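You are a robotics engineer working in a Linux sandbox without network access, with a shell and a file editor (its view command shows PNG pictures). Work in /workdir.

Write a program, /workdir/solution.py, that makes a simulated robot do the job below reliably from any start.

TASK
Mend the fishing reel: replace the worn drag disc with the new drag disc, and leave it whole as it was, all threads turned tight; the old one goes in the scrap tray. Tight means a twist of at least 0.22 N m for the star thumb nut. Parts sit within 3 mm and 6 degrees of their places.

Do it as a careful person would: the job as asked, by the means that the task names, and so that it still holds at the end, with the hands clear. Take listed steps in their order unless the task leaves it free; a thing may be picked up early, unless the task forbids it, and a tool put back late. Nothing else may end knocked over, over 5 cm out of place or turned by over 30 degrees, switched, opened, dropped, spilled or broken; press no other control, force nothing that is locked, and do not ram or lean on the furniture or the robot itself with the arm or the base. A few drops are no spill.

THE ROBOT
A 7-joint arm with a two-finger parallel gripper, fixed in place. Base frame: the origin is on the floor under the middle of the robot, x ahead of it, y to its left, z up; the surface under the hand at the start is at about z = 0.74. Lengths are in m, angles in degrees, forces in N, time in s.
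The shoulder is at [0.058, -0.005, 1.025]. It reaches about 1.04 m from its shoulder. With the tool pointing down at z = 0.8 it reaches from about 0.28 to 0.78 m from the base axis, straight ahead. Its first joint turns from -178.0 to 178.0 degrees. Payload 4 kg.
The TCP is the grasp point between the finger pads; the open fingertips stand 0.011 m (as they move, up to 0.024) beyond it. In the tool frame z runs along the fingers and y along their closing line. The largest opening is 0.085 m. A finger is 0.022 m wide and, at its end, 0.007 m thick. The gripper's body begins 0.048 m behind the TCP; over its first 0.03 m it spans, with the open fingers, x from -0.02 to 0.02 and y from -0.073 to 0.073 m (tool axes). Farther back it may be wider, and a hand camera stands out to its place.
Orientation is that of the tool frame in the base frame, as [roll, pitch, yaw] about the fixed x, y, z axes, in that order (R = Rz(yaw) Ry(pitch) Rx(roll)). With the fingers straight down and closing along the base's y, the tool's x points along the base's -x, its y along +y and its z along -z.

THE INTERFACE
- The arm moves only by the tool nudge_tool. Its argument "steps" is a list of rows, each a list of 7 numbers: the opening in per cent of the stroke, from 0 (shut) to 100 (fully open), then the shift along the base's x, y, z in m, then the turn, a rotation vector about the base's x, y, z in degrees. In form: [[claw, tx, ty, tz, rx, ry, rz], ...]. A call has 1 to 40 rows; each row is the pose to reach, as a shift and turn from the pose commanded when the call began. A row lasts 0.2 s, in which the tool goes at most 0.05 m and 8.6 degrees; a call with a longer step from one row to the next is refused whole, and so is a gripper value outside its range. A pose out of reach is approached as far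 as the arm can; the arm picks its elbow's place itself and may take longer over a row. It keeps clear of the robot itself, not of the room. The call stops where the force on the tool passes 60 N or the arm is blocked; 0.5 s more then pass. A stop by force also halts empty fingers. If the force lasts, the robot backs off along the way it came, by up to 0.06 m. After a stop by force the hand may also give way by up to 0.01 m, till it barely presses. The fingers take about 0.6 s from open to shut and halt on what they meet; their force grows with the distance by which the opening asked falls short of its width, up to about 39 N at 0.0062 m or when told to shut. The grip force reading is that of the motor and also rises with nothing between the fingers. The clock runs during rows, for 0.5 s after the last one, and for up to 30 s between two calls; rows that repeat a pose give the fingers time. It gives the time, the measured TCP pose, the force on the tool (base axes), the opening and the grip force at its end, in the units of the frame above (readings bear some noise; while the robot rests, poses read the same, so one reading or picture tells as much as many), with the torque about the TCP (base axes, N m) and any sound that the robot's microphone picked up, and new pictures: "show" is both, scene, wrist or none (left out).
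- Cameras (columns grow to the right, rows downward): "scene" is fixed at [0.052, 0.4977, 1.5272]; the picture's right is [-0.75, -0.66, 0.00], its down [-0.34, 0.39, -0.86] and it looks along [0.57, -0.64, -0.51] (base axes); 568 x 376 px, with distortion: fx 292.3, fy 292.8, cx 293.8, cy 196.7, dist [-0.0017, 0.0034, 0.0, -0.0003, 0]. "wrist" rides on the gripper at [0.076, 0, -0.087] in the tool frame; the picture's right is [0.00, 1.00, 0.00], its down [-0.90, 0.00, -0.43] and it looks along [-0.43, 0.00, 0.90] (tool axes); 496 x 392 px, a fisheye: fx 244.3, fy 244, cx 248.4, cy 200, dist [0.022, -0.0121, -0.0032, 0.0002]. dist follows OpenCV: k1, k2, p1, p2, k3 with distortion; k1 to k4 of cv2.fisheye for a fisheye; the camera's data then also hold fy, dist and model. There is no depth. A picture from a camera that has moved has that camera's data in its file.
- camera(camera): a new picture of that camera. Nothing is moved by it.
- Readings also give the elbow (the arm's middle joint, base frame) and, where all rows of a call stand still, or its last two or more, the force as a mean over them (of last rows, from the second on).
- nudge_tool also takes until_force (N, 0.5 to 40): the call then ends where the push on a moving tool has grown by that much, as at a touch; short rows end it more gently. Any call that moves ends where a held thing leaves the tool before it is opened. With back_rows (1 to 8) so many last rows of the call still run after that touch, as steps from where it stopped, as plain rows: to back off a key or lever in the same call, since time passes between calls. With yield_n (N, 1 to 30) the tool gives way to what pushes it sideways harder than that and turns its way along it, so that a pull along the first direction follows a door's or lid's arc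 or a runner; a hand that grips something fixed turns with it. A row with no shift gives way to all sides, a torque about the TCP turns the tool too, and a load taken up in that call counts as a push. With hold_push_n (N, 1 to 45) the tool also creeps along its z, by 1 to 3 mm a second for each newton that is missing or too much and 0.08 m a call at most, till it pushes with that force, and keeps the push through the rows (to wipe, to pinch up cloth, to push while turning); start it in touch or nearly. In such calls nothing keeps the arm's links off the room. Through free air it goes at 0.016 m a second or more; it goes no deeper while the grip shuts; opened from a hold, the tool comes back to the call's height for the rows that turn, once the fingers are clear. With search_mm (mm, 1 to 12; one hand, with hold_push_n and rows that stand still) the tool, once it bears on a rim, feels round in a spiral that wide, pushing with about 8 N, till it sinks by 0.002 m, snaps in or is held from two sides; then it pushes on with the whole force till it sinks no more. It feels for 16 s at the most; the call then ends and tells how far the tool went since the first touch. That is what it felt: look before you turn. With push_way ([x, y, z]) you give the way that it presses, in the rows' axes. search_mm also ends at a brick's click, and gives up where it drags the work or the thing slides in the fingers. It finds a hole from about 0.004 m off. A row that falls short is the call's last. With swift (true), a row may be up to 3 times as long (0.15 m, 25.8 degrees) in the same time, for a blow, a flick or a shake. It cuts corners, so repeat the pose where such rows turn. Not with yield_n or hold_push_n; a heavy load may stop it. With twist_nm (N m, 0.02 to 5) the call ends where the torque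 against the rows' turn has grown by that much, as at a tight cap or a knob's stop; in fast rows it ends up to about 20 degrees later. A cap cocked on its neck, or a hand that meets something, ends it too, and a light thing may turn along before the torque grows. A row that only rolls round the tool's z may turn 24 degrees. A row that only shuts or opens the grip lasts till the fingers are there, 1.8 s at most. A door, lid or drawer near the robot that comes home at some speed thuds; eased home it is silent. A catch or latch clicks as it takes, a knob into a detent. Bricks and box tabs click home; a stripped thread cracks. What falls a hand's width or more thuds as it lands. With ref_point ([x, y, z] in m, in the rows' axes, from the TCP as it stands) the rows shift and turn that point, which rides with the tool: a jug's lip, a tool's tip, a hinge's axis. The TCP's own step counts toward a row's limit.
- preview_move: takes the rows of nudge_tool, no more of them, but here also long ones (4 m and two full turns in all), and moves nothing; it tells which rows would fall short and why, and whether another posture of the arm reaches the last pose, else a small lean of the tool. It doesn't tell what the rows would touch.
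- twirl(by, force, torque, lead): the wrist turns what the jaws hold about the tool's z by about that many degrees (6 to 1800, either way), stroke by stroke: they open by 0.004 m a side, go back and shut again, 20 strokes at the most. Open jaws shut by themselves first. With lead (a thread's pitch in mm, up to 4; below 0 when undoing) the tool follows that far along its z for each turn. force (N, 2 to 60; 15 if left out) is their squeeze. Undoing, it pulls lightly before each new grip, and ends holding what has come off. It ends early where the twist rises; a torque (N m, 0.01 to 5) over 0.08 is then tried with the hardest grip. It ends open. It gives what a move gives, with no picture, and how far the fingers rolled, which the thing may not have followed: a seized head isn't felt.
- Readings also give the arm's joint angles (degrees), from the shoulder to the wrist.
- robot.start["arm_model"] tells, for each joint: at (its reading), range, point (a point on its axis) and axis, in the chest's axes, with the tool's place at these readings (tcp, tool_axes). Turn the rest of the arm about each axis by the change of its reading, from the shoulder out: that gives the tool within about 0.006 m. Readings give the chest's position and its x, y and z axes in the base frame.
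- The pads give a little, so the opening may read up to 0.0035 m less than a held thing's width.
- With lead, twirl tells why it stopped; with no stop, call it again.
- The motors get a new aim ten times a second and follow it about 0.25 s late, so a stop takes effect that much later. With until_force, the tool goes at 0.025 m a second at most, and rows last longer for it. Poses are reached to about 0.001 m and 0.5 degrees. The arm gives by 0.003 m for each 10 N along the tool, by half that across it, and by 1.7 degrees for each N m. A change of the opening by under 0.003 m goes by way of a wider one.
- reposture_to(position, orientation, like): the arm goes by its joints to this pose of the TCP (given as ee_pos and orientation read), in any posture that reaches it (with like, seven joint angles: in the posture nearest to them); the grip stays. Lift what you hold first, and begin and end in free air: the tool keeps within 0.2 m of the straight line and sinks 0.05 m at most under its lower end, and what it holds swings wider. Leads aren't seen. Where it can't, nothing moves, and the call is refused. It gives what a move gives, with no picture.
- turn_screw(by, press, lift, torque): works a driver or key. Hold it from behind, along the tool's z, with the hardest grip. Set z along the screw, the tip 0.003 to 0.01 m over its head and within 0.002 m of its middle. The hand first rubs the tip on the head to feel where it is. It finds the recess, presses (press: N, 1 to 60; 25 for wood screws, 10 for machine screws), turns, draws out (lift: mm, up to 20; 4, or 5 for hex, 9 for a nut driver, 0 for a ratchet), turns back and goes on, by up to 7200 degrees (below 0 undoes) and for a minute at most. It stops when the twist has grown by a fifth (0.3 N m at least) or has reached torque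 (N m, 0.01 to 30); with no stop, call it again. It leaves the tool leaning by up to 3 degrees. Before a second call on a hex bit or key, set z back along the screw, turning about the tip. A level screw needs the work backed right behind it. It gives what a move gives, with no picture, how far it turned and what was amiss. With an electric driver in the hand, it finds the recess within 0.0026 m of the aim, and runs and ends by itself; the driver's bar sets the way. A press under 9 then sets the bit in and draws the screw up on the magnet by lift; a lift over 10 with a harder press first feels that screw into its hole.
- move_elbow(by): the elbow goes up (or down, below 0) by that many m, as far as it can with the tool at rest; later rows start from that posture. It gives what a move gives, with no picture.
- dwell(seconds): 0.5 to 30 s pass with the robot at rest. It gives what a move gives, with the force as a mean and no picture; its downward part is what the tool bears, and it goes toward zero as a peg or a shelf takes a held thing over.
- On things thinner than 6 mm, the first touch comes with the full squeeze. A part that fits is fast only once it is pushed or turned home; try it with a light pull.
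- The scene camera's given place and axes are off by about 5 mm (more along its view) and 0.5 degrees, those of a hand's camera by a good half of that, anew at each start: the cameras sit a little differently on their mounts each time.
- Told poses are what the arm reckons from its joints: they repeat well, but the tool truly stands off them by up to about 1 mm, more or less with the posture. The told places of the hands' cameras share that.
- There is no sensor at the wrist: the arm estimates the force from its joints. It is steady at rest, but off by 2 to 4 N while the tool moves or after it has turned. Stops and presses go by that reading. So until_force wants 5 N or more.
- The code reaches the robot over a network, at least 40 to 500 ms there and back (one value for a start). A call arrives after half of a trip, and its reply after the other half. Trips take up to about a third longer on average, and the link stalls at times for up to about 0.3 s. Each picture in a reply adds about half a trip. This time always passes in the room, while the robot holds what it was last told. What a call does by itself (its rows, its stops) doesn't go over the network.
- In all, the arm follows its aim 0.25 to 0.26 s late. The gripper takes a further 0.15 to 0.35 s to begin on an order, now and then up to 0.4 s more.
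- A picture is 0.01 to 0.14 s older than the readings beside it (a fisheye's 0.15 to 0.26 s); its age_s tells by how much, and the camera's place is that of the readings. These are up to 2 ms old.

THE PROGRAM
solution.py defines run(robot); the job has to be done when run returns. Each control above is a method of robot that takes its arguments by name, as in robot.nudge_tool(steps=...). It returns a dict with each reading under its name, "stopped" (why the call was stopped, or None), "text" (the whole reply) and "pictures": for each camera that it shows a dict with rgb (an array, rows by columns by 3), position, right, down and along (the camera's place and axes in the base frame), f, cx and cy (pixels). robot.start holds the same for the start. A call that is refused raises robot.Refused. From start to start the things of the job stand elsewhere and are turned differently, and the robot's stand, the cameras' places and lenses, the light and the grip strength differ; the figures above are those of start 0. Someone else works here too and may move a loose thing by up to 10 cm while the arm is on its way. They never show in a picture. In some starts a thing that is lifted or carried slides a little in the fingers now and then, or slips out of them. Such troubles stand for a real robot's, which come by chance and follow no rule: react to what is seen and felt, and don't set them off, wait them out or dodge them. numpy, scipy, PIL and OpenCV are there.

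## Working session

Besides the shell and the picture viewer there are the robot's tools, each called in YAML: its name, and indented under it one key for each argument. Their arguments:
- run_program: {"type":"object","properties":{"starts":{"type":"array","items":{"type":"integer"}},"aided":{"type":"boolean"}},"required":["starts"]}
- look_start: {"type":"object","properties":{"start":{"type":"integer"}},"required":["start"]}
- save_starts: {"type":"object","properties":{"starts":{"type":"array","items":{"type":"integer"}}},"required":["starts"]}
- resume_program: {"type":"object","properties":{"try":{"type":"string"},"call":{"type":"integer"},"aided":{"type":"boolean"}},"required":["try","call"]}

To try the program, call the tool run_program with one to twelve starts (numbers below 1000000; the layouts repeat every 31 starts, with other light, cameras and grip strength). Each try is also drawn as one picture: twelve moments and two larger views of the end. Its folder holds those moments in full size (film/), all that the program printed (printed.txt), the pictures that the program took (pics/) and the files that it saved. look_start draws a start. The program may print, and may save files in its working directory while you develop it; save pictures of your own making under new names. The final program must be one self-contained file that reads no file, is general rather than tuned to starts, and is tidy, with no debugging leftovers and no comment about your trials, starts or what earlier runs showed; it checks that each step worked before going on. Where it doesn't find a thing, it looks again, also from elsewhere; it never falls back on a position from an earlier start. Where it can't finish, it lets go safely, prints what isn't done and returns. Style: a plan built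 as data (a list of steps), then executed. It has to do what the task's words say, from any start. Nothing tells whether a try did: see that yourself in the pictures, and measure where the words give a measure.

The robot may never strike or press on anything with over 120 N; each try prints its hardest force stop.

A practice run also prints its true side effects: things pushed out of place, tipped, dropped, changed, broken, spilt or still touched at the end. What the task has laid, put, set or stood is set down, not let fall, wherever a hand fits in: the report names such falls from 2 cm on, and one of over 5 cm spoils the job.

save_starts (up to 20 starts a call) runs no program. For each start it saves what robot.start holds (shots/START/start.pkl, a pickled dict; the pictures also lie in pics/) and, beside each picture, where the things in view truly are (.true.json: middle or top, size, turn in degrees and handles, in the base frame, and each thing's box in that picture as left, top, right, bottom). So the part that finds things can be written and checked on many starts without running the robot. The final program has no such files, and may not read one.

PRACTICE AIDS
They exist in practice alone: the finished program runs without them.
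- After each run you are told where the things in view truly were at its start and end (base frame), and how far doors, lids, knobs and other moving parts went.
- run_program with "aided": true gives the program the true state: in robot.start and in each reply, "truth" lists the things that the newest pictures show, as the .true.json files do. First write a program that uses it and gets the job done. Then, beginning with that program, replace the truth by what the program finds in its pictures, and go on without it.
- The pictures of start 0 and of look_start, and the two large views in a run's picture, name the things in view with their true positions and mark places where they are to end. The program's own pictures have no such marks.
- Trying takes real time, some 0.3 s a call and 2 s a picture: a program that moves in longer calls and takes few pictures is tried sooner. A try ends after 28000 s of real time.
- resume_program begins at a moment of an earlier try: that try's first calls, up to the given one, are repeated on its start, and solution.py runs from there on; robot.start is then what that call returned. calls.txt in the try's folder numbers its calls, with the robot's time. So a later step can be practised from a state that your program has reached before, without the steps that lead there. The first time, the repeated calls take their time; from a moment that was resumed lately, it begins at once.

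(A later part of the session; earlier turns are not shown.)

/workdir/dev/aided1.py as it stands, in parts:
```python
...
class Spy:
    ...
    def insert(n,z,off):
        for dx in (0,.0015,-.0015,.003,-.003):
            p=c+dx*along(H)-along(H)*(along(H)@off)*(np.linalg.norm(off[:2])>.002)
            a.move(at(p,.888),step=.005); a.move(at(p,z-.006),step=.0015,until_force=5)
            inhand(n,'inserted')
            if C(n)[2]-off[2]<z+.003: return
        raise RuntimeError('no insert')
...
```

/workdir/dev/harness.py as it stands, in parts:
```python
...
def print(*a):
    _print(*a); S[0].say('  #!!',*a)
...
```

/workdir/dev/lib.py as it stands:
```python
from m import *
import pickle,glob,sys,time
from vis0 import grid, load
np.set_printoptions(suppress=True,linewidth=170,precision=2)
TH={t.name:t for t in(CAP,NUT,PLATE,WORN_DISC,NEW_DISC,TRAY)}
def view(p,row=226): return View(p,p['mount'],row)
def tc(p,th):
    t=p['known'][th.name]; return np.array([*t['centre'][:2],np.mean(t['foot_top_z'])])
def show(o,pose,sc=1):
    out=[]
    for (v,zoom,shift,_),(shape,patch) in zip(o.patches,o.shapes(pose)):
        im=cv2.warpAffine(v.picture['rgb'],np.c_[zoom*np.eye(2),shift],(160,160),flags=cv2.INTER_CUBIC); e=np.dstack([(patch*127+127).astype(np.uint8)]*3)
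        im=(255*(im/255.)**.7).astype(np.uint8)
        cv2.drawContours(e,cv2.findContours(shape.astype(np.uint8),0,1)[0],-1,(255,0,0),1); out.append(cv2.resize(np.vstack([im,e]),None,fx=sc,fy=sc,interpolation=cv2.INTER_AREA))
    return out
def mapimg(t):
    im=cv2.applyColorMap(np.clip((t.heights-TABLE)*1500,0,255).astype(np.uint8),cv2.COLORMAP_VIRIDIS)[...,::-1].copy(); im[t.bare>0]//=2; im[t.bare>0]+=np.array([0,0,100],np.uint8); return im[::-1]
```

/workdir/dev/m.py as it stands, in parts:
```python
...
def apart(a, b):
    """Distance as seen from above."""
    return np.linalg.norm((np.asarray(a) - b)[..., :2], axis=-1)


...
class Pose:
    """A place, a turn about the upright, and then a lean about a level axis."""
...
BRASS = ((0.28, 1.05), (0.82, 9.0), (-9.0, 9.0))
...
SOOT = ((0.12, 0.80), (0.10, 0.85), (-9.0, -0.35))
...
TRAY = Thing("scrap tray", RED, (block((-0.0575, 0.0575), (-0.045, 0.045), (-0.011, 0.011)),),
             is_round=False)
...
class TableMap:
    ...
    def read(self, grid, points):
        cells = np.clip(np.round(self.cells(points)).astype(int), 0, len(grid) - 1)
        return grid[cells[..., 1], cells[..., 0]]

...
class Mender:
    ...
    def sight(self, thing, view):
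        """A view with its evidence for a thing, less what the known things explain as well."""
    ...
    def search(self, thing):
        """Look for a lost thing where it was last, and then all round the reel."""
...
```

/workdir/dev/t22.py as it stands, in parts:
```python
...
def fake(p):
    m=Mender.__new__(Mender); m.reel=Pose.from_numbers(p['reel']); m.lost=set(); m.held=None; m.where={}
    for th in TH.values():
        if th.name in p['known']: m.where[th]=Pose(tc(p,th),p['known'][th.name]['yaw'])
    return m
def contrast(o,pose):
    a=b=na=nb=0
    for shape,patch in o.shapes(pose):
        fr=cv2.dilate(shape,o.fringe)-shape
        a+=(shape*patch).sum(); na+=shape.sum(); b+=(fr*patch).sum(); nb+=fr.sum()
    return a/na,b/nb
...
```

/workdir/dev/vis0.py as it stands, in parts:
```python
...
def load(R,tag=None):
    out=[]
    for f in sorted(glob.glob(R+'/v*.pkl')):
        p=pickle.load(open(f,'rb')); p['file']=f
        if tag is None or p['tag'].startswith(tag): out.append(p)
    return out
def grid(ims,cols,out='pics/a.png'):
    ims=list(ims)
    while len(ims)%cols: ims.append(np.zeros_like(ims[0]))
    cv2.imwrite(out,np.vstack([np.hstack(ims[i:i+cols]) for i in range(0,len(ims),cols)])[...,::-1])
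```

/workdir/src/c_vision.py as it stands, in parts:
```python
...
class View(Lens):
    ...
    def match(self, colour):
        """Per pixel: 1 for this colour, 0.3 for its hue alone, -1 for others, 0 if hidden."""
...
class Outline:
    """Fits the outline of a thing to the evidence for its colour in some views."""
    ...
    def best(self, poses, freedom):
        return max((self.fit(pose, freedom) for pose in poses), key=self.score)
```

```bash
cd /workdir && cat > dev/t23.py <<'EOF'
from t22 import *
def job2(f):
    out=[]
    R=f[:-8]; L=open(f).read().split('\n'); pic=None
    for i,l in enumerate(L):
        if ' PIC ' in l: pic=l
        if l.startswith('     overlap') and pic.endswith('confirm'):
            m=re.search(r'overlap (.*) (\d\.\d+) \[(.*?)\]',l)
            th=TH[m.group(1)]; p=np.array(m.group(3).split(),float)/1000
            q=pickle.load(open(f'{R}/v{int(pic.split()[0]):04d}.pkl','rb'))
            me=fake(q); o=Outline(th,[me.sight(th,view(q,204 if th is TRAY else 226))],p)
            pose=o.best([Pose(p,y) for y in ((0,) if th.is_round else (0,20,40,90,135))],o.SLIDE); a,b=contrast(o,pose)
            out.append((th.name[:10],round(float(a-b),2),round(float(a),2),round(float(b),2),m.group(2),R[5:],pic.split()[0],int(p[2]*1000),'BAD' if apart(p,tc(q,th))>.005 else ''))
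    return out
if __name__=='__main__':
    r=sum(Pool(2).map(job2,sorted(glob.glob('runs/02[12]_*/log.txt')+glob.glob('runs/01[78]_*/log.txt'))),[])
    for n in sorted({x[0] for x in r}):
        q=sorted(x for x in r if x[0]==n)
        for x in q[:9]+q[-1:]: print(*x)
EOF
python3 dev/t23.py
```

```text
new drag d 1.24 0.92 -0.32 0.86 022_start26 466 744 
new drag d 1.27 0.9 -0.37 0.9 022_start26 469 744 BAD
new drag d 1.29 0.45 -0.84 0.99 017_start14 249 744 
new drag d 1.31 0.72 -0.59 0.96 017_start11 232 744 
new drag d 1.33 0.51 -0.83 0.82 022_start24 331 815 
new drag d 1.35 0.53 -0.82 0.82 017_start11 251 815 
new drag d 1.36 0.85 -0.5 0.98 017_start11 229 744 
new drag d 1.38 0.5 -0.88 0.82 022_start1 379 815 
new drag d 1.38 0.52 -0.86 0.82 021_start29 254 815 
new drag d 1.67 0.86 -0.81 1.0 022_start23 239 744 
pressure p 0.86 0.17 -0.7 0.6 022_start24 351 826 
pressure p 0.89 0.17 -0.72 0.62 017_start16 270 826 
pressure p 0.9 0.16 -0.75 0.58 022_start23 351 826 
pressure p 0.9 0.17 -0.73 0.6 017_start4 279 826 
pressure p 0.91 0.16 -0.75 0.61 022_start0 491 826 
pressure p 0.92 0.14 -0.78 0.59 017_start14 291 826 
pressure p 0.92 0.14 -0.78 0.59 021_start28 320 826 
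pressure p 0.92 0.15 -0.78 0.59 021_start22 318 826 
pressure p 0.92 0.16 -0.76 0.61 021_start20 255 826 
pressure p 1.63 0.8 -0.83 1.0 021_start20 237 746 
scrap tray 1.09 0.47 -0.62 0.8 017_start14 231 751 
scrap tray 1.36 0.81 -0.55 0.95 017_start11 220 751 
scrap tray 1.37 0.82 -0.55 0.95 022_start24 249 751 
scrap tray 1.39 0.8 -0.59 0.94 017_start17 192 751 
scrap tray 1.4 0.83 -0.58 0.95 021_start20 200 751 
scrap tray 1.42 0.85 -0.57 0.96 021_start15 230 751 
scrap tray 1.43 0.84 -0.6 0.96 017_start16 219 751 
scrap tray 1.43 0.88 -0.56 0.98 021_start22 229 751 
scrap tray 1.44 0.84 -0.6 0.96 017_start21 195 751 
scrap tray 1.81 0.92 -0.89 0.98 022_start0 345 751 
spindle ca 1.42 0.45 -0.97 0.76 021_start20 420 856 
spindle ca 1.43 0.46 -0.97 0.77 021_start20 425 856 
spindle ca 1.43 0.48 -0.94 0.87 017_start14 409 747 
spindle ca 1.45 0.53 -0.92 0.82 022_start24 519 856 
spindle ca 1.46 0.5 -0.96 0.79 017_start4 439 856 
spindle ca 1.46 0.51 -0.95 0.8 017_start14 432 856 
spindle ca 1.46 0.54 -0.92 0.84 022_start26 755 856 
spindle ca 1.47 0.51 -0.95 0.8 017_start14 427 856 
spindle ca 1.48 0.53 -0.95 0.83 022_start24 524 856 
spindle ca 1.66 0.84 -0.82 1.0 021_start15 412 747 
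star thumb 0.69 0.28 -0.4 0.76 022_start1 405 746 
star thumb 0.99 0.1 -0.88 0.58 017_start14 404 839 
star thumb 1.1 0.34 -0.76 0.72 022_start24 499 839 
star thumb 1.11 0.29 -0.82 0.69 021_start20 400 839 
star thumb 1.13 0.25 -0.88 0.69 017_start16 380 839 
star thumb 1.13 0.36 -0.77 0.73 017_start11 404 839 
star thumb 1.15 0.33 -0.82 0.71 022_start0 682 839 
star thumb 1.19 0.35 -0.84 0.73 017_start17 356 839 
star thumb 1.2 0.35 -0.85 0.72 022_start1 530 839 
star thumb 1.52 0.73 -0.79 0.87 017_start11 319 846 
worn drag  0.37 0.8 0.42 0.72 017_start14 237 748 BAD
worn drag  1.43 0.92 -0.52 0.91 017_start17 198 748 
worn drag  1.52 0.87 -0.65 0.98 022_start25 266 744 
worn drag  1.53 0.81 -0.72 0.97 017_start16 225 748 
worn drag  1.53 0.89 -0.65 0.98 022_start25 263 744 
worn drag  1.69 0.73 -0.96 0.9 021_start15 236 748 
worn drag  1.69 0.73 -0.96 0.9 022_start1 293 748 
worn drag  1.69 0.74 -0.95 0.9 017_start13 214 748 
worn drag  1.69 0.74 -0.95 0.91 017_start11 226 748 
worn drag  1.72 0.83 -0.89 0.96 021_start22 235 748 
```

```bash
cd /workdir && grep -A8 "^237 PIC" runs/017_start14/log.txt | cut -c1-200; python3 - <<'EOF'
import sys; sys.path.insert(0,'dev')
from lib import *
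a=pickle.load(open('runs/017_start14/v0237.pkl','rb')); b=pickle.load(open('runs/022_start1/v0405.pkl','rb'))
e=lambda p,c:np.dstack([(view(p).match(c)*127+127).astype(np.uint8)]*3)
grid([a['rgb'],e(a,SOOT),b['rgb'],e(b,BRASS)],2)
EOF
```

```text
237 PIC scrap>set_down>confirm
     overlap worn drag disc 0.72 [584.47 170.31 748.5 ] 0
238 look_round>travel [0.6217, 0.1093, 0.8396] [-179.9, 0.2, 45.1] F [-1.1, 0.7, -2.1] T -0.03 g 0.0847 j -24 20 
239 PIC scrap>set_down>search>look_round
240 look_round>travel [0.5159, 0.1155, 0.8401] [179.9, 0.0, 45.0] F [0.7, -0.5, -1.7] T -0.02 g 0.0847 j -26 12 
241 PIC scrap>set_down>search>look_round
242 look_round>travel [0.5083, 0.2217, 0.8401] [179.9, 0.0, 45.0] F [-0.3, 0.2, -1.9] T 0.04 g 0.0847 j -25 2 
243 PIC scrap>set_down>search>look_round
     overlap worn drag disc 0.94 [577.72 175.44 753.  ] 11
```

View /workdir/pics/a.png

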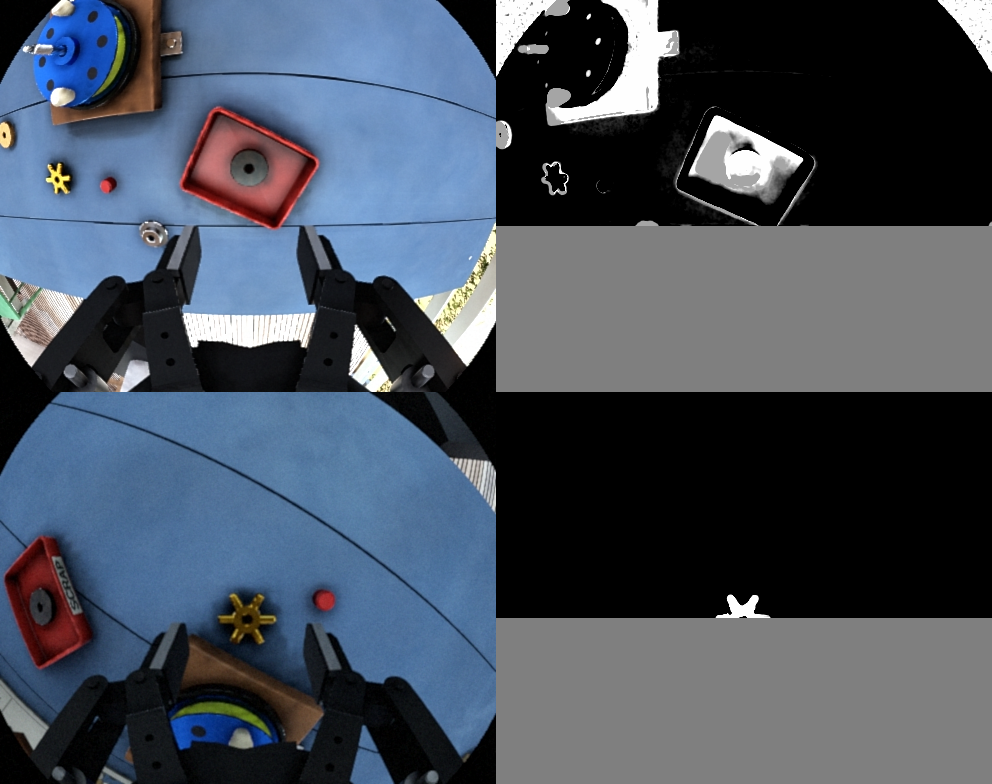

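```bash
cd /workdir && grep -n -B22 -A3 "found spindle cap" runs/022_start1/log.txt | cut -c1-190 | head -60; grep "  # found\|#!!\|bore" runs/022_start0/log.txt | cut -c1-160 | sed -n 1,60p
```

```text
101-76 look_from>travel [0.4617, 0.3444, 0.8946] [-180.0, -0.4, 74.5] F [0.8, -0.4, 0.5] T -0.11 g 0.0853 j 51 38 18 83 -13 61 44 
102-77 look_from>travel [0.4614, 0.3444, 0.8403] [-179.8, 0.0, 75.0] F [1.6, -0.5, -0.6] T -0.08 g 0.0853 j 50 42 16 86 -14 54 46 
103-78 PIC set_aside>search>look_from
104-79 look_from>travel [0.4619, 0.3443, 0.8953] [-179.8, 0.0, 75.0] F [0.4, 0.0, 0.7] T 0.05 g 0.0853 j 50 38 17 82 -12 62 44 
105-80 look_from>travel [0.4037, 0.4325, 0.8949] [179.6, 0.0, 74.9] F [1.2, -0.1, 0.9] T -0.06 g 0.0853 j 61 41 18 77 -12 64 33 
106-81 look_from>travel [0.4031, 0.4327, 0.8399] [179.8, -0.1, 74.9] F [0.2, 0.1, -0.2] T -0.01 g 0.0853 j 61 44 16 81 -13 56 33 
107-82 PIC set_aside>search>look_from
108-     overlap spindle cap 0.45 [484.13 427.29 856.5 ] 8
109-83 look_from>travel [0.4029, 0.4329, 0.9505] [-179.8, 0.0, 74.9] F [1.1, 0.3, -0.2] T -0.08 g 0.0853 j 61 38 18 72 -12 72 32 
110-84 look_from>travel [0.5575, 0.3903, 0.9498] [-179.9, 0.0, 74.6] F [0.7, -0.5, -0.1] T -0.01 g 0.0853 j 45 50 18 48 -14 84 43 
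111-85 PIC set_aside>search>look_from
112-86 look_from>travel [0.4618, 0.345, 0.9498] [180.0, 0.0, 74.6] F [0.9, -0.1, 0.1] T -0.1 g 0.0853 j 51 34 18 78 -11 70 42 
113-87 PIC set_aside>search>look_from
114-88 look_from>travel [0.4023, 0.4328, 0.9496] [180.0, 0.1, 74.6] F [0.3, -0.5, 0.0] T -0.03 g 0.0853 j 61 38 18 72 -11 72 31 
115-89 PIC set_aside>search>look_from
116-     overlap spindle cap 0.88 [484.13 427.29 853.83] 7
117-     best 460 [483.88 426.54 833.76] [  23.44 -132.95]
118-     best 3468 [484.13 427.29 852.5 ] [ 101.67 -145.9 ]
119-90 look_from>travel [0.4859, 0.427, 0.8788] [-179.9, 0.1, 9.9] F [0.8, -0.2, 0.1] T -0.07 g 0.0853 j 59 50 31 65 -25 71 -20 
120-91 PIC set_aside>search>resting_pose>sight_bore>look_from
121-  # bore -0.05 [0.7  0.12 0.71]
122-  # bore 0.4 [-0.7  -0.12 -0.71]
123:  # found spindle cap at [483.88 426.54 833.76] tilt 45 err [ -2.12  -0.46 -18.74] true tilt 0 dyaw -5
124-  #!! Trouble in the step 'pull the spindle cap off and set it aside': there is no room to grip the spindle cap
125-92 look_from>travel [0.4861, 0.427, 0.9505] [-179.9, 0.0, 9.9] F [1.2, -0.8, 0.1] T -0.08 g 0.0853 j 59 47 34 58 -24 81 -21 
126-93 look_from>travel [0.4817, 0.3456, 0.9501] [-179.9, 0.1, 9.9] F [0.1, 0.5, -0.4] T 0.06 g 0.0853 j 57 39 34 74 -21 74 -14 
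127-94 PIC set_aside>search>look_from
128-95 look_from>travel [0.399, 0.4114, 0.9503] [-179.9, 0.1, 9.9] F [1.0, 0.3, -0.9] T 0.0 g 0.0853 j 70 37 35 77 -21 72 -24 
129-96 PIC set_aside>search>look_from
130-97 look_from>travel [0.4543, 0.5022, 0.9498] [179.7, -0.2, 10.0] F [1.3, 0.6, 0.2] T -0.11 g 0.0853 j 63 52 32 46 -24 87 -31 
131-98 PIC set_aside>search>look_from
132-     overlap spindle cap 0.91 [484.63 427.29 853.5 ] 2
133-     best 872 [483.13 426.92 833.75] [116.91 -67.5 ]
134-     best 3740 [484.63 426.92 852.  ] [102.33 145.9 ]
135-99 look_from>travel [0.4837, 0.4286, 0.8787] [179.9, 0.1, 60.2] F [1.7, 0.3, -0.3] T -0.06 g 0.0853 j 55 49 21 65 -17 69 26 
136-100 PIC set_aside>search>resting_pose>sight_bore>look_from
137-  # bore -0.08 [0.35 0.61 0.71]
138-  # bore 0.4 [-0.35 -0.61 -0.71]
139:  # found spindle cap at [483.13 426.92 833.75] tilt 45 err [ -2.87  -0.08 -18.75] true tilt 0 dyaw -15
140-  #!! Trouble in the step 'pull the spindle cap off and set it aside': there is no room to grip the spindle cap
141-101 look_from>travel [0.484, 0.4285, 0.95] [179.9, 0.1, 60.2] F [1.0, -1.0, 0.5] T 0.0 g 0.0853 j 54 45 21 58 -15 79 24 
142-102 look_from>travel [0.5448, 0.3732, 0.9495] [179.9, 0.1, 60.2] F [1.2, -0.1, 0.4] T -0.03 g 0.0853 j 47 47 22 55 -16 81 32 
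143-103 PIC set_aside>search>look_from
144-104 look_from>travel [0.4401, 0.3526, 0.9496] [179.9, 0.1, 60.2] F [1.5, 0.0, 0.5] T -0.15 g 0.0853 j 56 34 22 80 -12 69 28 
145-105 PIC set_aside>search>look_from
146-106 look_from>travel [0.4054, 0.4535, 0.9501] [179.9, 0.0, 60.1] F [0.9, 0.3, -0.2] T -0.07 g 0.0853 j 64 40 22 68 -14 75 17 
147-107 PIC set_aside>search>look_from
148-     overlap spindle cap 0.9 [484.38 427.29 854.67] 0
149-     best 458 [483.63 426.04 831.5 ] [180.   0.]
150-     best 3594 [484.38 427.42 854.67] [1.   6.65]
151-108 look_from>travel [0.4453, 0.3603, 0.8765] [179.9, 0.0, 60.1] F [0.9, -0.2, 1.3] T -0.12 g 0.0853 j 56 39 21 84 -16 59 30 
152-109 PIC set_aside>search>resting_pose>sight_bore>look_from
153-  # bore -0.0 [-0.  0.  1.]
154-  # bore 0.4 [-0. -0. -1.]
155:  # found spindle cap at [483.63 426.04 831.5 ] tilt 0 err [ -2.37  -0.96 -21.  ] true tilt 0 dyaw 15
156-  #!! Trouble in the step 'pull the spindle cap off and set it aside': there is no room to grip the spindle cap
157-110 look_from>travel [0.4455, 0.3601, 0.9503] [179.9, 0.0, 60.1] F [0.6, -0.6, -0.1] T 0.02 g 0.0853 j 56 35 22 78 -13 70 27 
158-111 look_from>travel [0.5452, 0.3714, 0.9499] [-179.7, -0.2, 59.7] F [1.3, -0.1, -0.2] T -0.01 g 0.0853 j 47 46 22 56 -17 81 32 
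159-112 PIC set_aside>search>look_from
160-113 look_from>travel [0.4407, 0.3518, 0.9497] [-179.7, -0.2, 59.7] F [-0.2, -0.4, -0.5] T -0.12 g 0.0853 j 56 33 22 80 -13 69 28 
  # found scrap tray at [ 625.15 -276.68  751.  ] tilt 0 err [1.15 0.32 0.  ] true tilt 0 dyaw 0
  # found new drag disc at [484.25 136.07 744.5 ] tilt 0 err [1.25 0.07 0.  ] true tilt 0 dyaw 10
  #!! DROP spindle cap 14 48
  #!! Trouble in the step 'pull the spindle cap off and set it aside': the spindle cap slipped out of the fingers
116 PIC set_aside>search>resting_pose>sight_bore>look_from
  # bore -0.01 [-0.  0.  1.]
  # bore 0.4 [-0. -0. -1.]
  # found spindle cap at [601.36 -90.26 852.5 ] tilt 0 err [ 0.36 -0.26 -0.  ] true tilt 0 dyaw 0
142 PIC set_aside>park>set_down>search>resting_pose>sight_bore>look_from
  # bore -0.01 [-0.  0.  1.]
  # bore 0.4 [-0. -0. -1.]
  # found spindle cap at [466.5  -81.12 747.5 ] tilt 0 err [ 0.5   0.88 -0.  ] true tilt 0 dyaw 0
  #!! DROP star thumb nut 13 9
  #!! Trouble in the step 'unscrew the star thumb nut and set it aside': the star thumb nut slipped out of the fingers
  # found star thumb nut at [ 595.5  -123.19  809.  ] tilt 0 err [ 0.5  -0.19  1.  ] true tilt 0 dyaw 0
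  #!! DROP worn drag disc 52 -59
  #!! Trouble in the step 'lay the worn drag disc in the scrap tray': the worn drag disc slipped out of the fingers
  # found worn drag disc at [616.46 -15.52 758.84] tilt 77 err [164.46 -66.52   8.34] true tilt 159 dyaw 4
  #!! Trouble in the step 'lay the worn drag disc in the scrap tray': the fingers missed the worn drag disc
  # found worn drag disc at [452.84  50.6  752.5 ] tilt 24 err [ 0.84 -0.4   2.  ] true tilt 159 dyaw -27
  # found worn drag disc at [ 621.77 -279.06  748.5 ] tilt 0 err [-0.23 -0.06  0.  ] true tilt 180 dyaw 26
  #!! DROP new drag disc 65 39
  #!! Trouble in the step 'put the new drag disc on': the new drag disc slipped out of the fingers
  # found new drag disc at [ 574.64 -322.85  758.5 ] tilt 90 err [0.64 1.15 0.5 ] true tilt 90 dyaw 26
  # found new drag disc at [549.88  64.25 744.5 ] tilt 0 err [0.88 0.25 0.  ] true tilt 180 dyaw -15
  #!! Trouble in the step 'put the new drag disc on': the new drag disc slipped out of the fingers
  # found new drag disc at [545.3    5.58 744.5 ] tilt 0 err [ 1.3  -0.42  0.  ] true tilt 180 dyaw 18
  #!! DROP star thumb nut 29 -39
  #!! Trouble in the step 'put the star thumb nut back and turn it tight': the star thumb nut slipped out of the fingers
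  # found star thumb nut at [382.5  251.18 746.  ] tilt 0 err [1.5  0.18 0.  ] true tilt 0 dyaw 0
  #!! TWIST [0.43, 0.48, 0.44] 0.33 0.35 0.0432 0.833
  #!! TWIST [0.32, 0.76, 0.61] 0.63 0.71 0.0435 0.833
  #!! DROP spindle cap 62 -50
  #!! Trouble in the step 'put the spindle cap back and press it home': the spindle cap slipped out of the fingers
716 PIC press_cap>put_on>search>resting_pose>sight_bore>look_from
  # bore -0.01 [-0.  0.  1.]
  # bore 0.4 [-0. -0. -1.]
  # found spindle cap at [676.09 125.31 747.5 ] tilt 0 err [ 1.09  0.31 -0.  ] true tilt 0 dyaw 20
768 PIC press_cap>put_on>park>set_down>search>resting_pose>sight_bore>look_from
  # bore 2.81 [-0.  0.  1.]
  # bore 0.4 [-0. -0. -1.]
  # found spindle cap at [485.25 -81.62 747.5 ] tilt 180 err [ 0.25  0.38 -0.  ] true tilt 180 dyaw -5
  #!! Trouble in the step 'put the spindle cap back and press it home': the spindle cap did not go on the spindle
781 PIC press_cap>put_on>search>resting_pose>sight_bore>look_from
  # bore 2.91 [-0.  0.  1.]
  # bore 0.4 [-0. -0. -1.]
  # found spindle cap at [485.5  -81.38 747.5 ] tilt 180 err [ 0.5   0.63 -0.  ] true tilt 180 dyaw -5
812 PIC press_cap>put_on>hold_square>park>set_down>search>resting_pose>sight_bore>look_from
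  # bore -0.07 [0.17 0.98 0.  ]
815 PIC press_cap>put_on>hold_square>park>set_down>search>resting_pose>sight_bore>look_from
  # bore 0.91 [-0.17 -0.98  0.  ]
  # found spindle cap at [452.  -85.5 748. ] tilt 90 err [-0.  -0.5 -0. ] true tilt 90 dyaw -26
  # bore 0.4 [-0. -0. -1.]
840 PIC press_cap>put_on>hold_square>park>set_down>search>resting_pose>sight_bore>look_from
  # bore -0.01 [-0. -0.  1.]
  # found spindle cap at [466.   -80.62 747.5 ] tilt 0 err [-0.    0.38 -0.  ] true tilt 0 dyaw -27
  #!! The reel is mended, and the worn disc lies in the scrap tray.
  #!! cpu 72 calls 870 clock 1594.7
```

```bash
cd /workdir && awk '/^716 /,/^768 /' runs/022_start0/log.txt | cut -c1-200
```

```text
716 PIC press_cap>put_on>search>resting_pose>sight_bore>look_from
  # bore -0.01 [-0.  0.  1.]
  # bore 0.4 [-0. -0. -1.]
  # found spindle cap at [676.09 125.31 747.5 ] tilt 0 err [ 1.09  0.31 -0.  ] true tilt 0 dyaw 20
  # grasp spindle cap [676.09 125.31 766.5   90.     0.     0.  ] pitch 0.0 True 0.016
717 pick_up>travel [0.7252, 0.0677, 0.8953] [179.9, -0.1, 130.5] F [1.3, -0.9, -1.6] T -0.22 g 0.0853 j -3 61 -30 39 26 84 115 
718 pick_up>travel [0.6865, 0.1732, 0.8949] [-180.0, 0.2, -42.8] F [-1.5, -1.5, -1.7] T -0.28 g 0.0325 j 16 54 2 47 -2 78 -57 
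719 pick_up>travel [0.6764, 0.2016, 0.8953] [179.9, 0.2, -90.0] F [-0.9, -0.8, -2.7] T -0.11 g 0.0325 j 22 54 12 48 -10 78 -103 
720 PIC press_cap>put_on>hold_square>pick_up>pick_up>confirm
     overlap spindle cap 1.0 [676.21 125.19 747.5 ] 0
  # confirm d=0.2 spindle cap at [676.21 125.19 747.5 ] tilt 0 err [ 1.21  0.19 -0.  ] true tilt 0 dyaw 20
  # grasp spindle cap [676.21 125.19 766.5   90.     0.     0.  ] pitch 0.0 True 0.016
721 pick_up>travel [0.6762, 0.1255, 0.8952] [179.9, 0.3, -89.9] F [0.1, -1.8, -0.9] T -0.16 g 0.0325 j 15 51 10 55 -8 75 -97 
722 pick_up>travel [0.6765, 0.125, 0.8311] [179.9, 0.2, -90.0] F [-1.9, -0.5, 0.2] T -0.12 g 0.0325 j 15 54 10 60 -9 66 -96 
723 PIC press_cap>put_on>hold_square>pick_up>pick_up>confirm
     overlap spindle cap 0.96 [675.71 126.31 747.5 ] 0
  # confirm d=1.2 spindle cap at [675.71 126.31 747.5 ] tilt 0 err [ 0.71  1.31 -0.  ] true tilt 0 dyaw 20
724 pick_up>pick_up [0.676, 0.1247, 0.7856] [-180.0, -0.3, -90.0] F [-0.7, -0.7, -0.5] T -0.04 g 0.0325 j 16 58 10 62 -9 61 -96 
725 pick_up>pick_up [0.6765, 0.1254, 0.7661] [-180.0, -0.3, -90.0] F [-1.6, -0.2, 0.1] T 0.09 g 0.0325 j 16 59 10 63 -10 59 -96 
726 pick_up>close_on [0.6765, 0.1254, 0.766] [-180.0, -0.3, -90.0] F [-2.0, -0.2, 0.2] T 0.04 g 0.016 j 16 59 10 63 -10 59 -96 
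  # closed spindle cap pulled [ 0.21 -0.29 -0.5 ] 0.016
727 pick_up>pick_up [0.6764, 0.1255, 0.7872] [-180.0, -0.3, -90.0] F [1.6, 1.3, -1.5] T -0.31 g 0.016 j 16 58 10 62 -9 61 -96 
728 pick_up>pick_up [0.6759, 0.1247, 0.8949] [179.9, -0.3, -90.0] F [1.4, -0.9, -1.3] T -0.29 g 0.016 j 16 51 11 55 -9 75 -97 
729 sight_spindle>travel [0.5347, -0.0797, 0.8951] [180.0, -0.1, -0.2] F [1.0, 0.4, -0.7] T -0.32 g 0.0125 j -18 33 -12 92 8 56 2 
730 PIC press_cap>put_on>sight_spindle
     dots 4 [-0.17 -0.05]
  # sighted [610.43 -79.79 740.  ] 0.2 [0.43 0.21] mount [-3.04  0.47 -1.43  0.01 -0.06  0.1  -0.08]
731 put_on>travel [0.6107, -0.0799, 0.895] [-180.0, 0.0, 0.3] F [-0.4, 1.1, -1.3] T -0.07 g 0.0125 j -15 42 -12 75 8 64 2 
732 press_cap>put_on [0.6107, -0.0798, 0.8876] [-180.0, 0.0, 0.3] F [1.5, -0.6, 0.8] T -0.21 g 0.0125 j -15 42 -11 76 8 63 2 
733 put_on>feel [0.6103, -0.0796, 0.8803] [-180.0, 0.0, 0.3] F [-0.8, 1.5, 0.3] T 0.01 g 0.0125 j -15 42 -11 76 9 62 2 ['stopped in row 11: the force on the tool changed by as much as was ask']
734 press_cap>put_on [0.6104, -0.0799, 0.8873] [-180.0, 0.0, 0.3] F [-0.3, 0.7, -2.3] T -0.06 g 0.0125 j -15 42 -11 76 8 63 2 
735 press_cap>put_on [0.609, -0.0798, 0.8873] [-180.0, 0.0, 0.3] F [0.2, -0.1, -1.7] T -0.03 g 0.0125 j -15 42 -11 76 8 63 2 
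736 put_on>feel [0.6085, -0.0794, 0.8802] [-180.0, 0.0, 0.3] F [-1.0, 0.7, 1.5] T 0.34 g 0.0125 j -15 42 -11 77 8 62 2 ['stopped in row 10: the force on the tool changed by as much as was ask']
737 press_cap>put_on [0.6089, -0.0795, 0.8877] [-180.0, -0.1, 0.3] F [-1.2, -0.9, -0.3] T -0.06 g 0.0125 j -15 42 -11 76 8 63 2 
738 press_cap>put_on [0.6114, -0.0798, 0.8874] [-180.0, 0.0, 0.3] F [0.6, 0.7, 0.6] T 0.07 g 0.0125 j -14 42 -11 76 8 63 2 
739 put_on>feel [0.6123, -0.0799, 0.8801] [-179.9, 0.1, -0.2] F [-2.0, -0.8, 2.3] T 0.06 g 0.0125 j -14 43 -11 76 8 62 2 ['stopped in row 9: the force on the tool changed by as much as was aske']
740 press_cap>put_on [0.6118, -0.0798, 0.8874] [-180.0, 0.1, -0.2] F [0.2, 0.1, -1.3] T -0.08 g 0.0125 j -14 42 -11 75 8 63 2 
741 press_cap>put_on [0.6107, -0.0813, 0.8873] [-180.0, 0.1, -0.2] F [-0.9, -1.7, 0.7] T -0.08 g 0.0125 j -15 42 -11 76 8 63 2 
742 put_on>feel [0.6107, -0.0812, 0.8798] [-180.0, 0.1, 0.3] F [1.6, 0.4, -0.6] T 0.23 g 0.0125 j -14 42 -11 76 8 62 3 ['stopped in row 11: the force on the tool changed by as much as was ask']
743 press_cap>put_on [0.6105, -0.0811, 0.8877] [-180.0, 0.1, 0.3] F [-0.6, 1.7, -0.4] T -0.01 g 0.0125 j -15 42 -11 76 8 63 3 
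744 press_cap>put_on [0.6108, -0.0784, 0.8876] [-180.0, 0.1, 0.3] F [-0.2, -0.6, -0.5] T 0.1 g 0.0125 j -14 42 -11 76 8 63 2 
745 put_on>feel [0.6097, -0.0787, 0.8802] [-180.0, 0.1, 0.3] F [0.2, 1.7, -0.5] T 0.26 g 0.0125 j -14 42 -11 76 8 62 2 ['stopped in row 10: the force on the tool changed by as much as was ask']
746 press_cap>put_on [0.6109, -0.0786, 0.8879] [-180.0, 0.1, 0.3] F [1.1, 2.3, -1.7] T 0.0 g 0.0125 j -14 42 -11 76 8 63 3 
747 press_cap>put_on [0.6068, -0.0799, 0.887] [-180.0, 0.1, 0.3] F [-1.2, 1.0, -1.0] T 0.01 g 0.0125 j -14 42 -11 77 8 63 3 
748 put_on>feel [0.6068, -0.0796, 0.8803] [-180.0, 0.1, 0.3] F [2.0, 0.4, 1.0] T 0.06 g 0.0125 j -14 42 -11 77 8 62 3 ['stopped in row 8: the force on the tool changed by as much as was aske']
749 press_cap>put_on [0.6068, -0.0796, 0.8873] [-180.0, 0.1, 0.3] F [0.2, 1.6, -1.1] T -0.13 g 0.0125 j -14 42 -11 77 8 63 3 
750 press_cap>put_on [0.6141, -0.0794, 0.887] [-180.0, 0.1, 0.3] F [0.7, 0.4, 0.2] T -0.07 g 0.0125 j -14 42 -11 75 8 64 3 
751 put_on>feel [0.6137, -0.08, 0.88] [-180.0, 0.0, -0.2] F [0.4, -0.7, 0.8] T 0.3 g 0.0125 j -14 43 -11 76 8 62 2 ['stopped in row 9: the force on the tool changed by as much as was aske']
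752 press_cap>put_on [0.6137, -0.0798, 0.8879] [-180.0, 0.0, -0.2] F [0.3, 0.5, -0.2] T -0.05 g 0.0125 j -14 42 -11 75 8 64 2 
753 park>travel [0.6143, -0.0792, 0.8955] [-180.0, 0.0, -0.2] F [-0.5, 0.6, -1.4] T -0.04 g 0.0125 j -14 42 -11 74 8 64 2 
754 park>travel [0.4659, -0.0822, 0.895] [-180.0, 0.0, 0.3] F [1.0, 1.0, -0.5] T 0.06 g 0.0125 j -20 25 -12 106 6 50 6 
755 PIC press_cap>put_on>park
756 park>set_down [0.4661, -0.0818, 0.781] [-179.9, 0.0, 0.3] F [0.9, -1.4, 0.0] T 0.03 g 0.0125 j -18 38 -8 112 10 31 3 
757 set_down>feel [0.466, -0.0823, 0.7639] [-179.9, 0.0, 0.3] F [-1.5, 2.9, 1.3] T 0.24 g 0.0125 j -17 40 -8 112 10 28 2 ['stopped in row 18: the force on the tool changed by as much as was ask']
758 set_down>release [0.466, -0.0823, 0.764] [-180.0, 0.0, 0.3] F [-0.6, 3.7, 0.9] T 0.13 g 0.0315 j -17 40 -8 112 10 28 2 
759 set_down>release [0.4662, -0.0824, 0.7841] [-180.0, -0.1, 0.3] F [-1.2, 1.7, -0.7] T -0.01 g 0.0315 j -18 37 -8 112 10 32 3 
760 set_down>rise [0.4655, -0.082, 0.8949] [-180.0, 0.0, 0.3] F [0.0, 1.2, -1.3] T 0.07 g 0.0315 j -20 25 -11 106 6 50 6 
761 look_from>travel [0.4501, -0.1626, 0.8396] [-180.0, 0.1, 0.0] F [-0.5, 2.2, -0.5] T 0.29 g 0.0848 j -29 32 -9 108 7 42 16 
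762 PIC press_cap>put_on>park>set_down>search>look_from
763 look_from>travel [0.3798, -0.0823, 0.8398] [-180.0, 0.0, 0.0] F [-0.3, 1.9, -0.8] T -0.05 g 0.0848 j -22 23 -10 125 7 33 8 
764 PIC press_cap>put_on>park>set_down>search>look_from
765 look_from>travel [0.4498, -0.002, 0.8401] [-180.0, 0.1, 0.0] F [-0.5, 1.6, 0.4] T -0.03 g 0.0848 j -7 28 -9 114 7 38 -6 
766 PIC press_cap>put_on>park>set_down>search>look_from
     overlap spindle cap 0.91 [485.63 -81.62 750.5 ] 0
     best 3506 [485.25 -81.62 747.5 ] [180.   0.]
767 look_from>travel [0.409, -0.0817, 0.7923] [-180.0, 0.1, 0.0] F [-1.8, 2.1, -1.5] T 0.29 g 0.0848 j -19 32 -8 122 9 27 4 
768 PIC press_cap>put_on>park>set_down>search>resting_pose>sight_bore>look_from
```

```bash
cd /workdir && cat > dev/t24.py <<'EOF'
import glob,re,sys
import numpy as np
for f in sorted(sum([glob.glob(f'runs/{a}*/log.txt') for a in sys.argv[1:]],[])):
    L=open(f).read().split('\n'); out=[]; sd=[]; prev=None
    for l in L:
        m=re.match(r'\d+ (\S+) \[(.*?)\] \[.*?\] F \[(.*?)\] T \S+ g (\S+)',l)
        if not m: continue
        z=float(m.group(2).split(',')[2]); fz=float(m.group(3).split(',')[2])
        if m.group(1)=='put_on>feel': out.append('%d:%.1f(%+.0f)'%(float(m.group(4))*1000,z*1000-800,fz-prev[1]))
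        if m.group(1)=='set_down>feel': sd.append('%.1f(%+.0f)'%((z-prev[0])*1000+14,fz-prev[1]))
        prev=(z,fz)
    print(f[5:16],*out,'\n       SD',*sd)
EOF
python3 dev/t24.py 017 018 021 022
```

```text
017_start11 36:38.4(+4) 36:35.7(-1) 24:57.9(+0) 24:59.0(+7) 24:78.0(-2) 24:76.8(+2) 24:50.5(+2) 43:70.7(+5) 43:64.0(+2) 16:76.1(+2) 16:74.6(-1) 
       SD -0.5(+0) -3.8(-2) -1.3(-1) -1.2(+2)
017_start13 36:37.7(+1) 36:35.9(-0) 23:49.8(+2) 43:64.4(+1) 15:81.8(+1) 15:81.7(+3) 15:81.8(+1) 14:81.9(+4) 14:81.8(-1) 14:80.9(+2) 14:81.4(+3) 15:83.1(+2) 14:82.9(+2) 14:83.1(+3) 14:82.7(+1) 14:83.1(+1) 14:82.2(+3) 14:81.7(+1) 15:82.4(+1) 15:81.6(+1) 15:82.4(+3) 15:82.0(+2) 15:82.4(+3) 15:81.4(-1) 15:82.4(+3) 15:81.3(+2) 15:81.6(+2) 14:81.7(+2) 14:81.5(-1) 14:81.7(+3) 14:81.1(+3) 14:81.6(-0) 14:82.7(+2) 14:82.2(+1) 14:82.8(+4) 14:82.6(+1) 14:82.8(+0) 14:82.2(+1) 14:81.7(+3) 14:82.1(+1) 14:82.3(+3) 14:82.2(+2) 14:82.2(+1) 14:82.3(-1) 14:81.8(+1) 14:80.8(+2) 14:82.4(-1) 14:82.3(+0) 14:82.2(+4) 14:82.2(+2) 14:82.5(+3) 14:81.5(+1) 14:81.2(+4) 14:82.6(+1) 14:82.6(+2) 14:82.5(-0) 14:82.3(+2) 14:82.6(+2) 14:81.8(+1) 14:81.5(+2) 
       SD -4.3(+1) -0.0(+1) -1.0(+3) -1.3(+0) -0.3(+1) -1.4(+2) -1.6(+0) -1.0(-1) -1.4(+1) -0.7(+0) -1.0(+1)
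017_start14 36:38.5(+2) 36:35.8(-1) 24:49.7(+1) 43:71.2(+0) 43:64.5(+2) 15:76.4(+1) 15:75.2(-0) 
       SD -0.1(+2) -4.6(-2) -0.1(-1) -0.1(-1)
017_start16 37:38.5(+1) 37:35.4(+1) 23:49.7(+2) 43:65.0(+1) 16:76.1(+2) 16:74.7(-1) 
       SD -0.5(+2) -4.7(+1) -1.6(-1) -0.9(+1)
017_start17 37:37.8(-1) 37:35.7(+2) 24:50.1(-1) 43:64.8(+2) 15:76.8(+1) 15:75.6(+13) 
       SD -0.0(+6) -3.4(+3) -0.4(+3) -0.8(+2)
017_start21 38:39.3(+1) 38:36.1(-2) 24:50.3(+3) 43:64.9(-2) 16:76.3(+2) 16:75.1(+0) 
       SD -0.0(+1) -4.0(+2) -0.5(+2) 0.2(-0)
017_start4/ 38:38.5(-3) 38:35.8(+2) 24:49.9(+2) 43:61.4(+1) 15:76.0(+3) 15:74.7(-1) 
       SD 0.4(+1) -3.8(-1) -0.2(+1) -1.4(+2)
017_start7/ 
       SD
018_start13 
       SD
021_start15 36:39.0(+2) 36:36.3(+0) 23:50.0(+2) 43:64.8(-1) 16:75.8(+3) 16:74.5(-4) 
       SD 0.1(+1) -4.7(+0) 2.9(+1) -1.1(+2) -1.3(+4) 1.3(-0)
021_start20 36:38.6(+4) 36:35.1(-3) 24:50.0(+3) 43:61.6(-1) 15:76.3(+2) 15:75.0(-4) 
       SD 0.3(-2) -2.7(-4) -1.3(-1) -0.4(+3)
021_start22 37:38.8(+1) 37:35.5(+0) 23:50.1(+2) 43:57.6(+4) 
       SD -0.1(+0) -4.1(+2) 1.9(+3) -1.1(+2) -0.2(+4)
021_start24 
       SD -0.9(+3) -4.7(+2)
021_start28 35:38.8(+3) 35:35.1(-2) 24:50.1(+0) 43:61.6(+1) 15:76.5(-2) 15:75.4(+2) 
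       SD -1.6(-2) 2.1(+0) -0.3(-2) -1.2(+2) 1.2(-2)
021_start29 37:38.5(+0) 37:35.7(-0) 23:49.9(+1) 43:67.3(+1) 
       SD -1.0(-1) -5.0(-0) -1.3(+3) -4.8(-3)
022_start0/ 37:38.8(+1) 37:36.0(-0) 24:73.6(-1) 24:72.7(+2) 24:50.5(+2) 43:64.7(-2) 12:80.3(-0) 12:80.2(+3) 12:80.1(+2) 12:79.8(-1) 12:80.2(+0) 12:80.3(+2) 12:80.0(+1) 15:83.2(+2) 15:76.4(-1) 15:75.3(-0) 
       SD -0.5(+2) 0.7(-1) -0.8(+1) 7.7(+1) 0.9(-3) -3.1(+1) 2.7(-3) 0.3(+4)
022_start1/ 38:38.7(+5) 38:35.4(-2) 23:50.1(+2) 43:64.6(+0) 15:75.9(+1) 15:74.7(-0) 
       SD 0.8(+3) -0.5(+0) -1.7(-1) 2.6(+2) -1.2(-0)
022_start23 37:38.9(-2) 37:35.8(+0) 24:77.4(+3) 24:50.5(+1) 43:64.4(+2) 16:82.3(-2) 16:75.8(+2) 16:74.5(+1) 
       SD -0.6(+1) -4.5(-2) -1.0(+1) 0.2(+4) 1.4(-3) -1.4(-6)
022_start24 36:38.8(+0) 36:35.6(+1) 23:50.0(+3) 43:53.8(-2) 43:54.8(+0) 43:61.4(+1) 16:76.6(+0) 16:75.4(+0) 
       SD 0.3(-2) -0.7(-0) -1.2(-0)
022_start25 36:38.7(+1) 36:35.9(+1) 24:59.0(+0) 24:51.6(+5) 43:65.1(+1) 16:76.2(+2) 16:74.9(+12) 
       SD -0.2(-1) -0.6(-1) 0.4(-1)
022_start26 37:51.2(-4) 37:38.8(+2) 37:35.3(+0) 23:50.5(+1) 43:64.5(+2) 16:76.0(-1) 16:74.9(+2) 
       SD -4.9(-1) 1.8(+0) -2.4(+3) -3.5(+1) -1.7(+3) 1.6(-1)
022_start27 
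       SD -0.6(+1) 0.5(+2)
022_start30 37:39.6(+8) 24:50.1(+2) 43:64.1(+4) 43:64.2(+2) 43:64.8(-2) 43:64.6(+4) 43:64.9(-4) 
       SD -0.6(+0) -4.4(+2) -0.7(+3) -1.2(-1) -4.8(+1) -4.0(+1) -4.2(-3) -5.5(+5) -3.6(-0)
```

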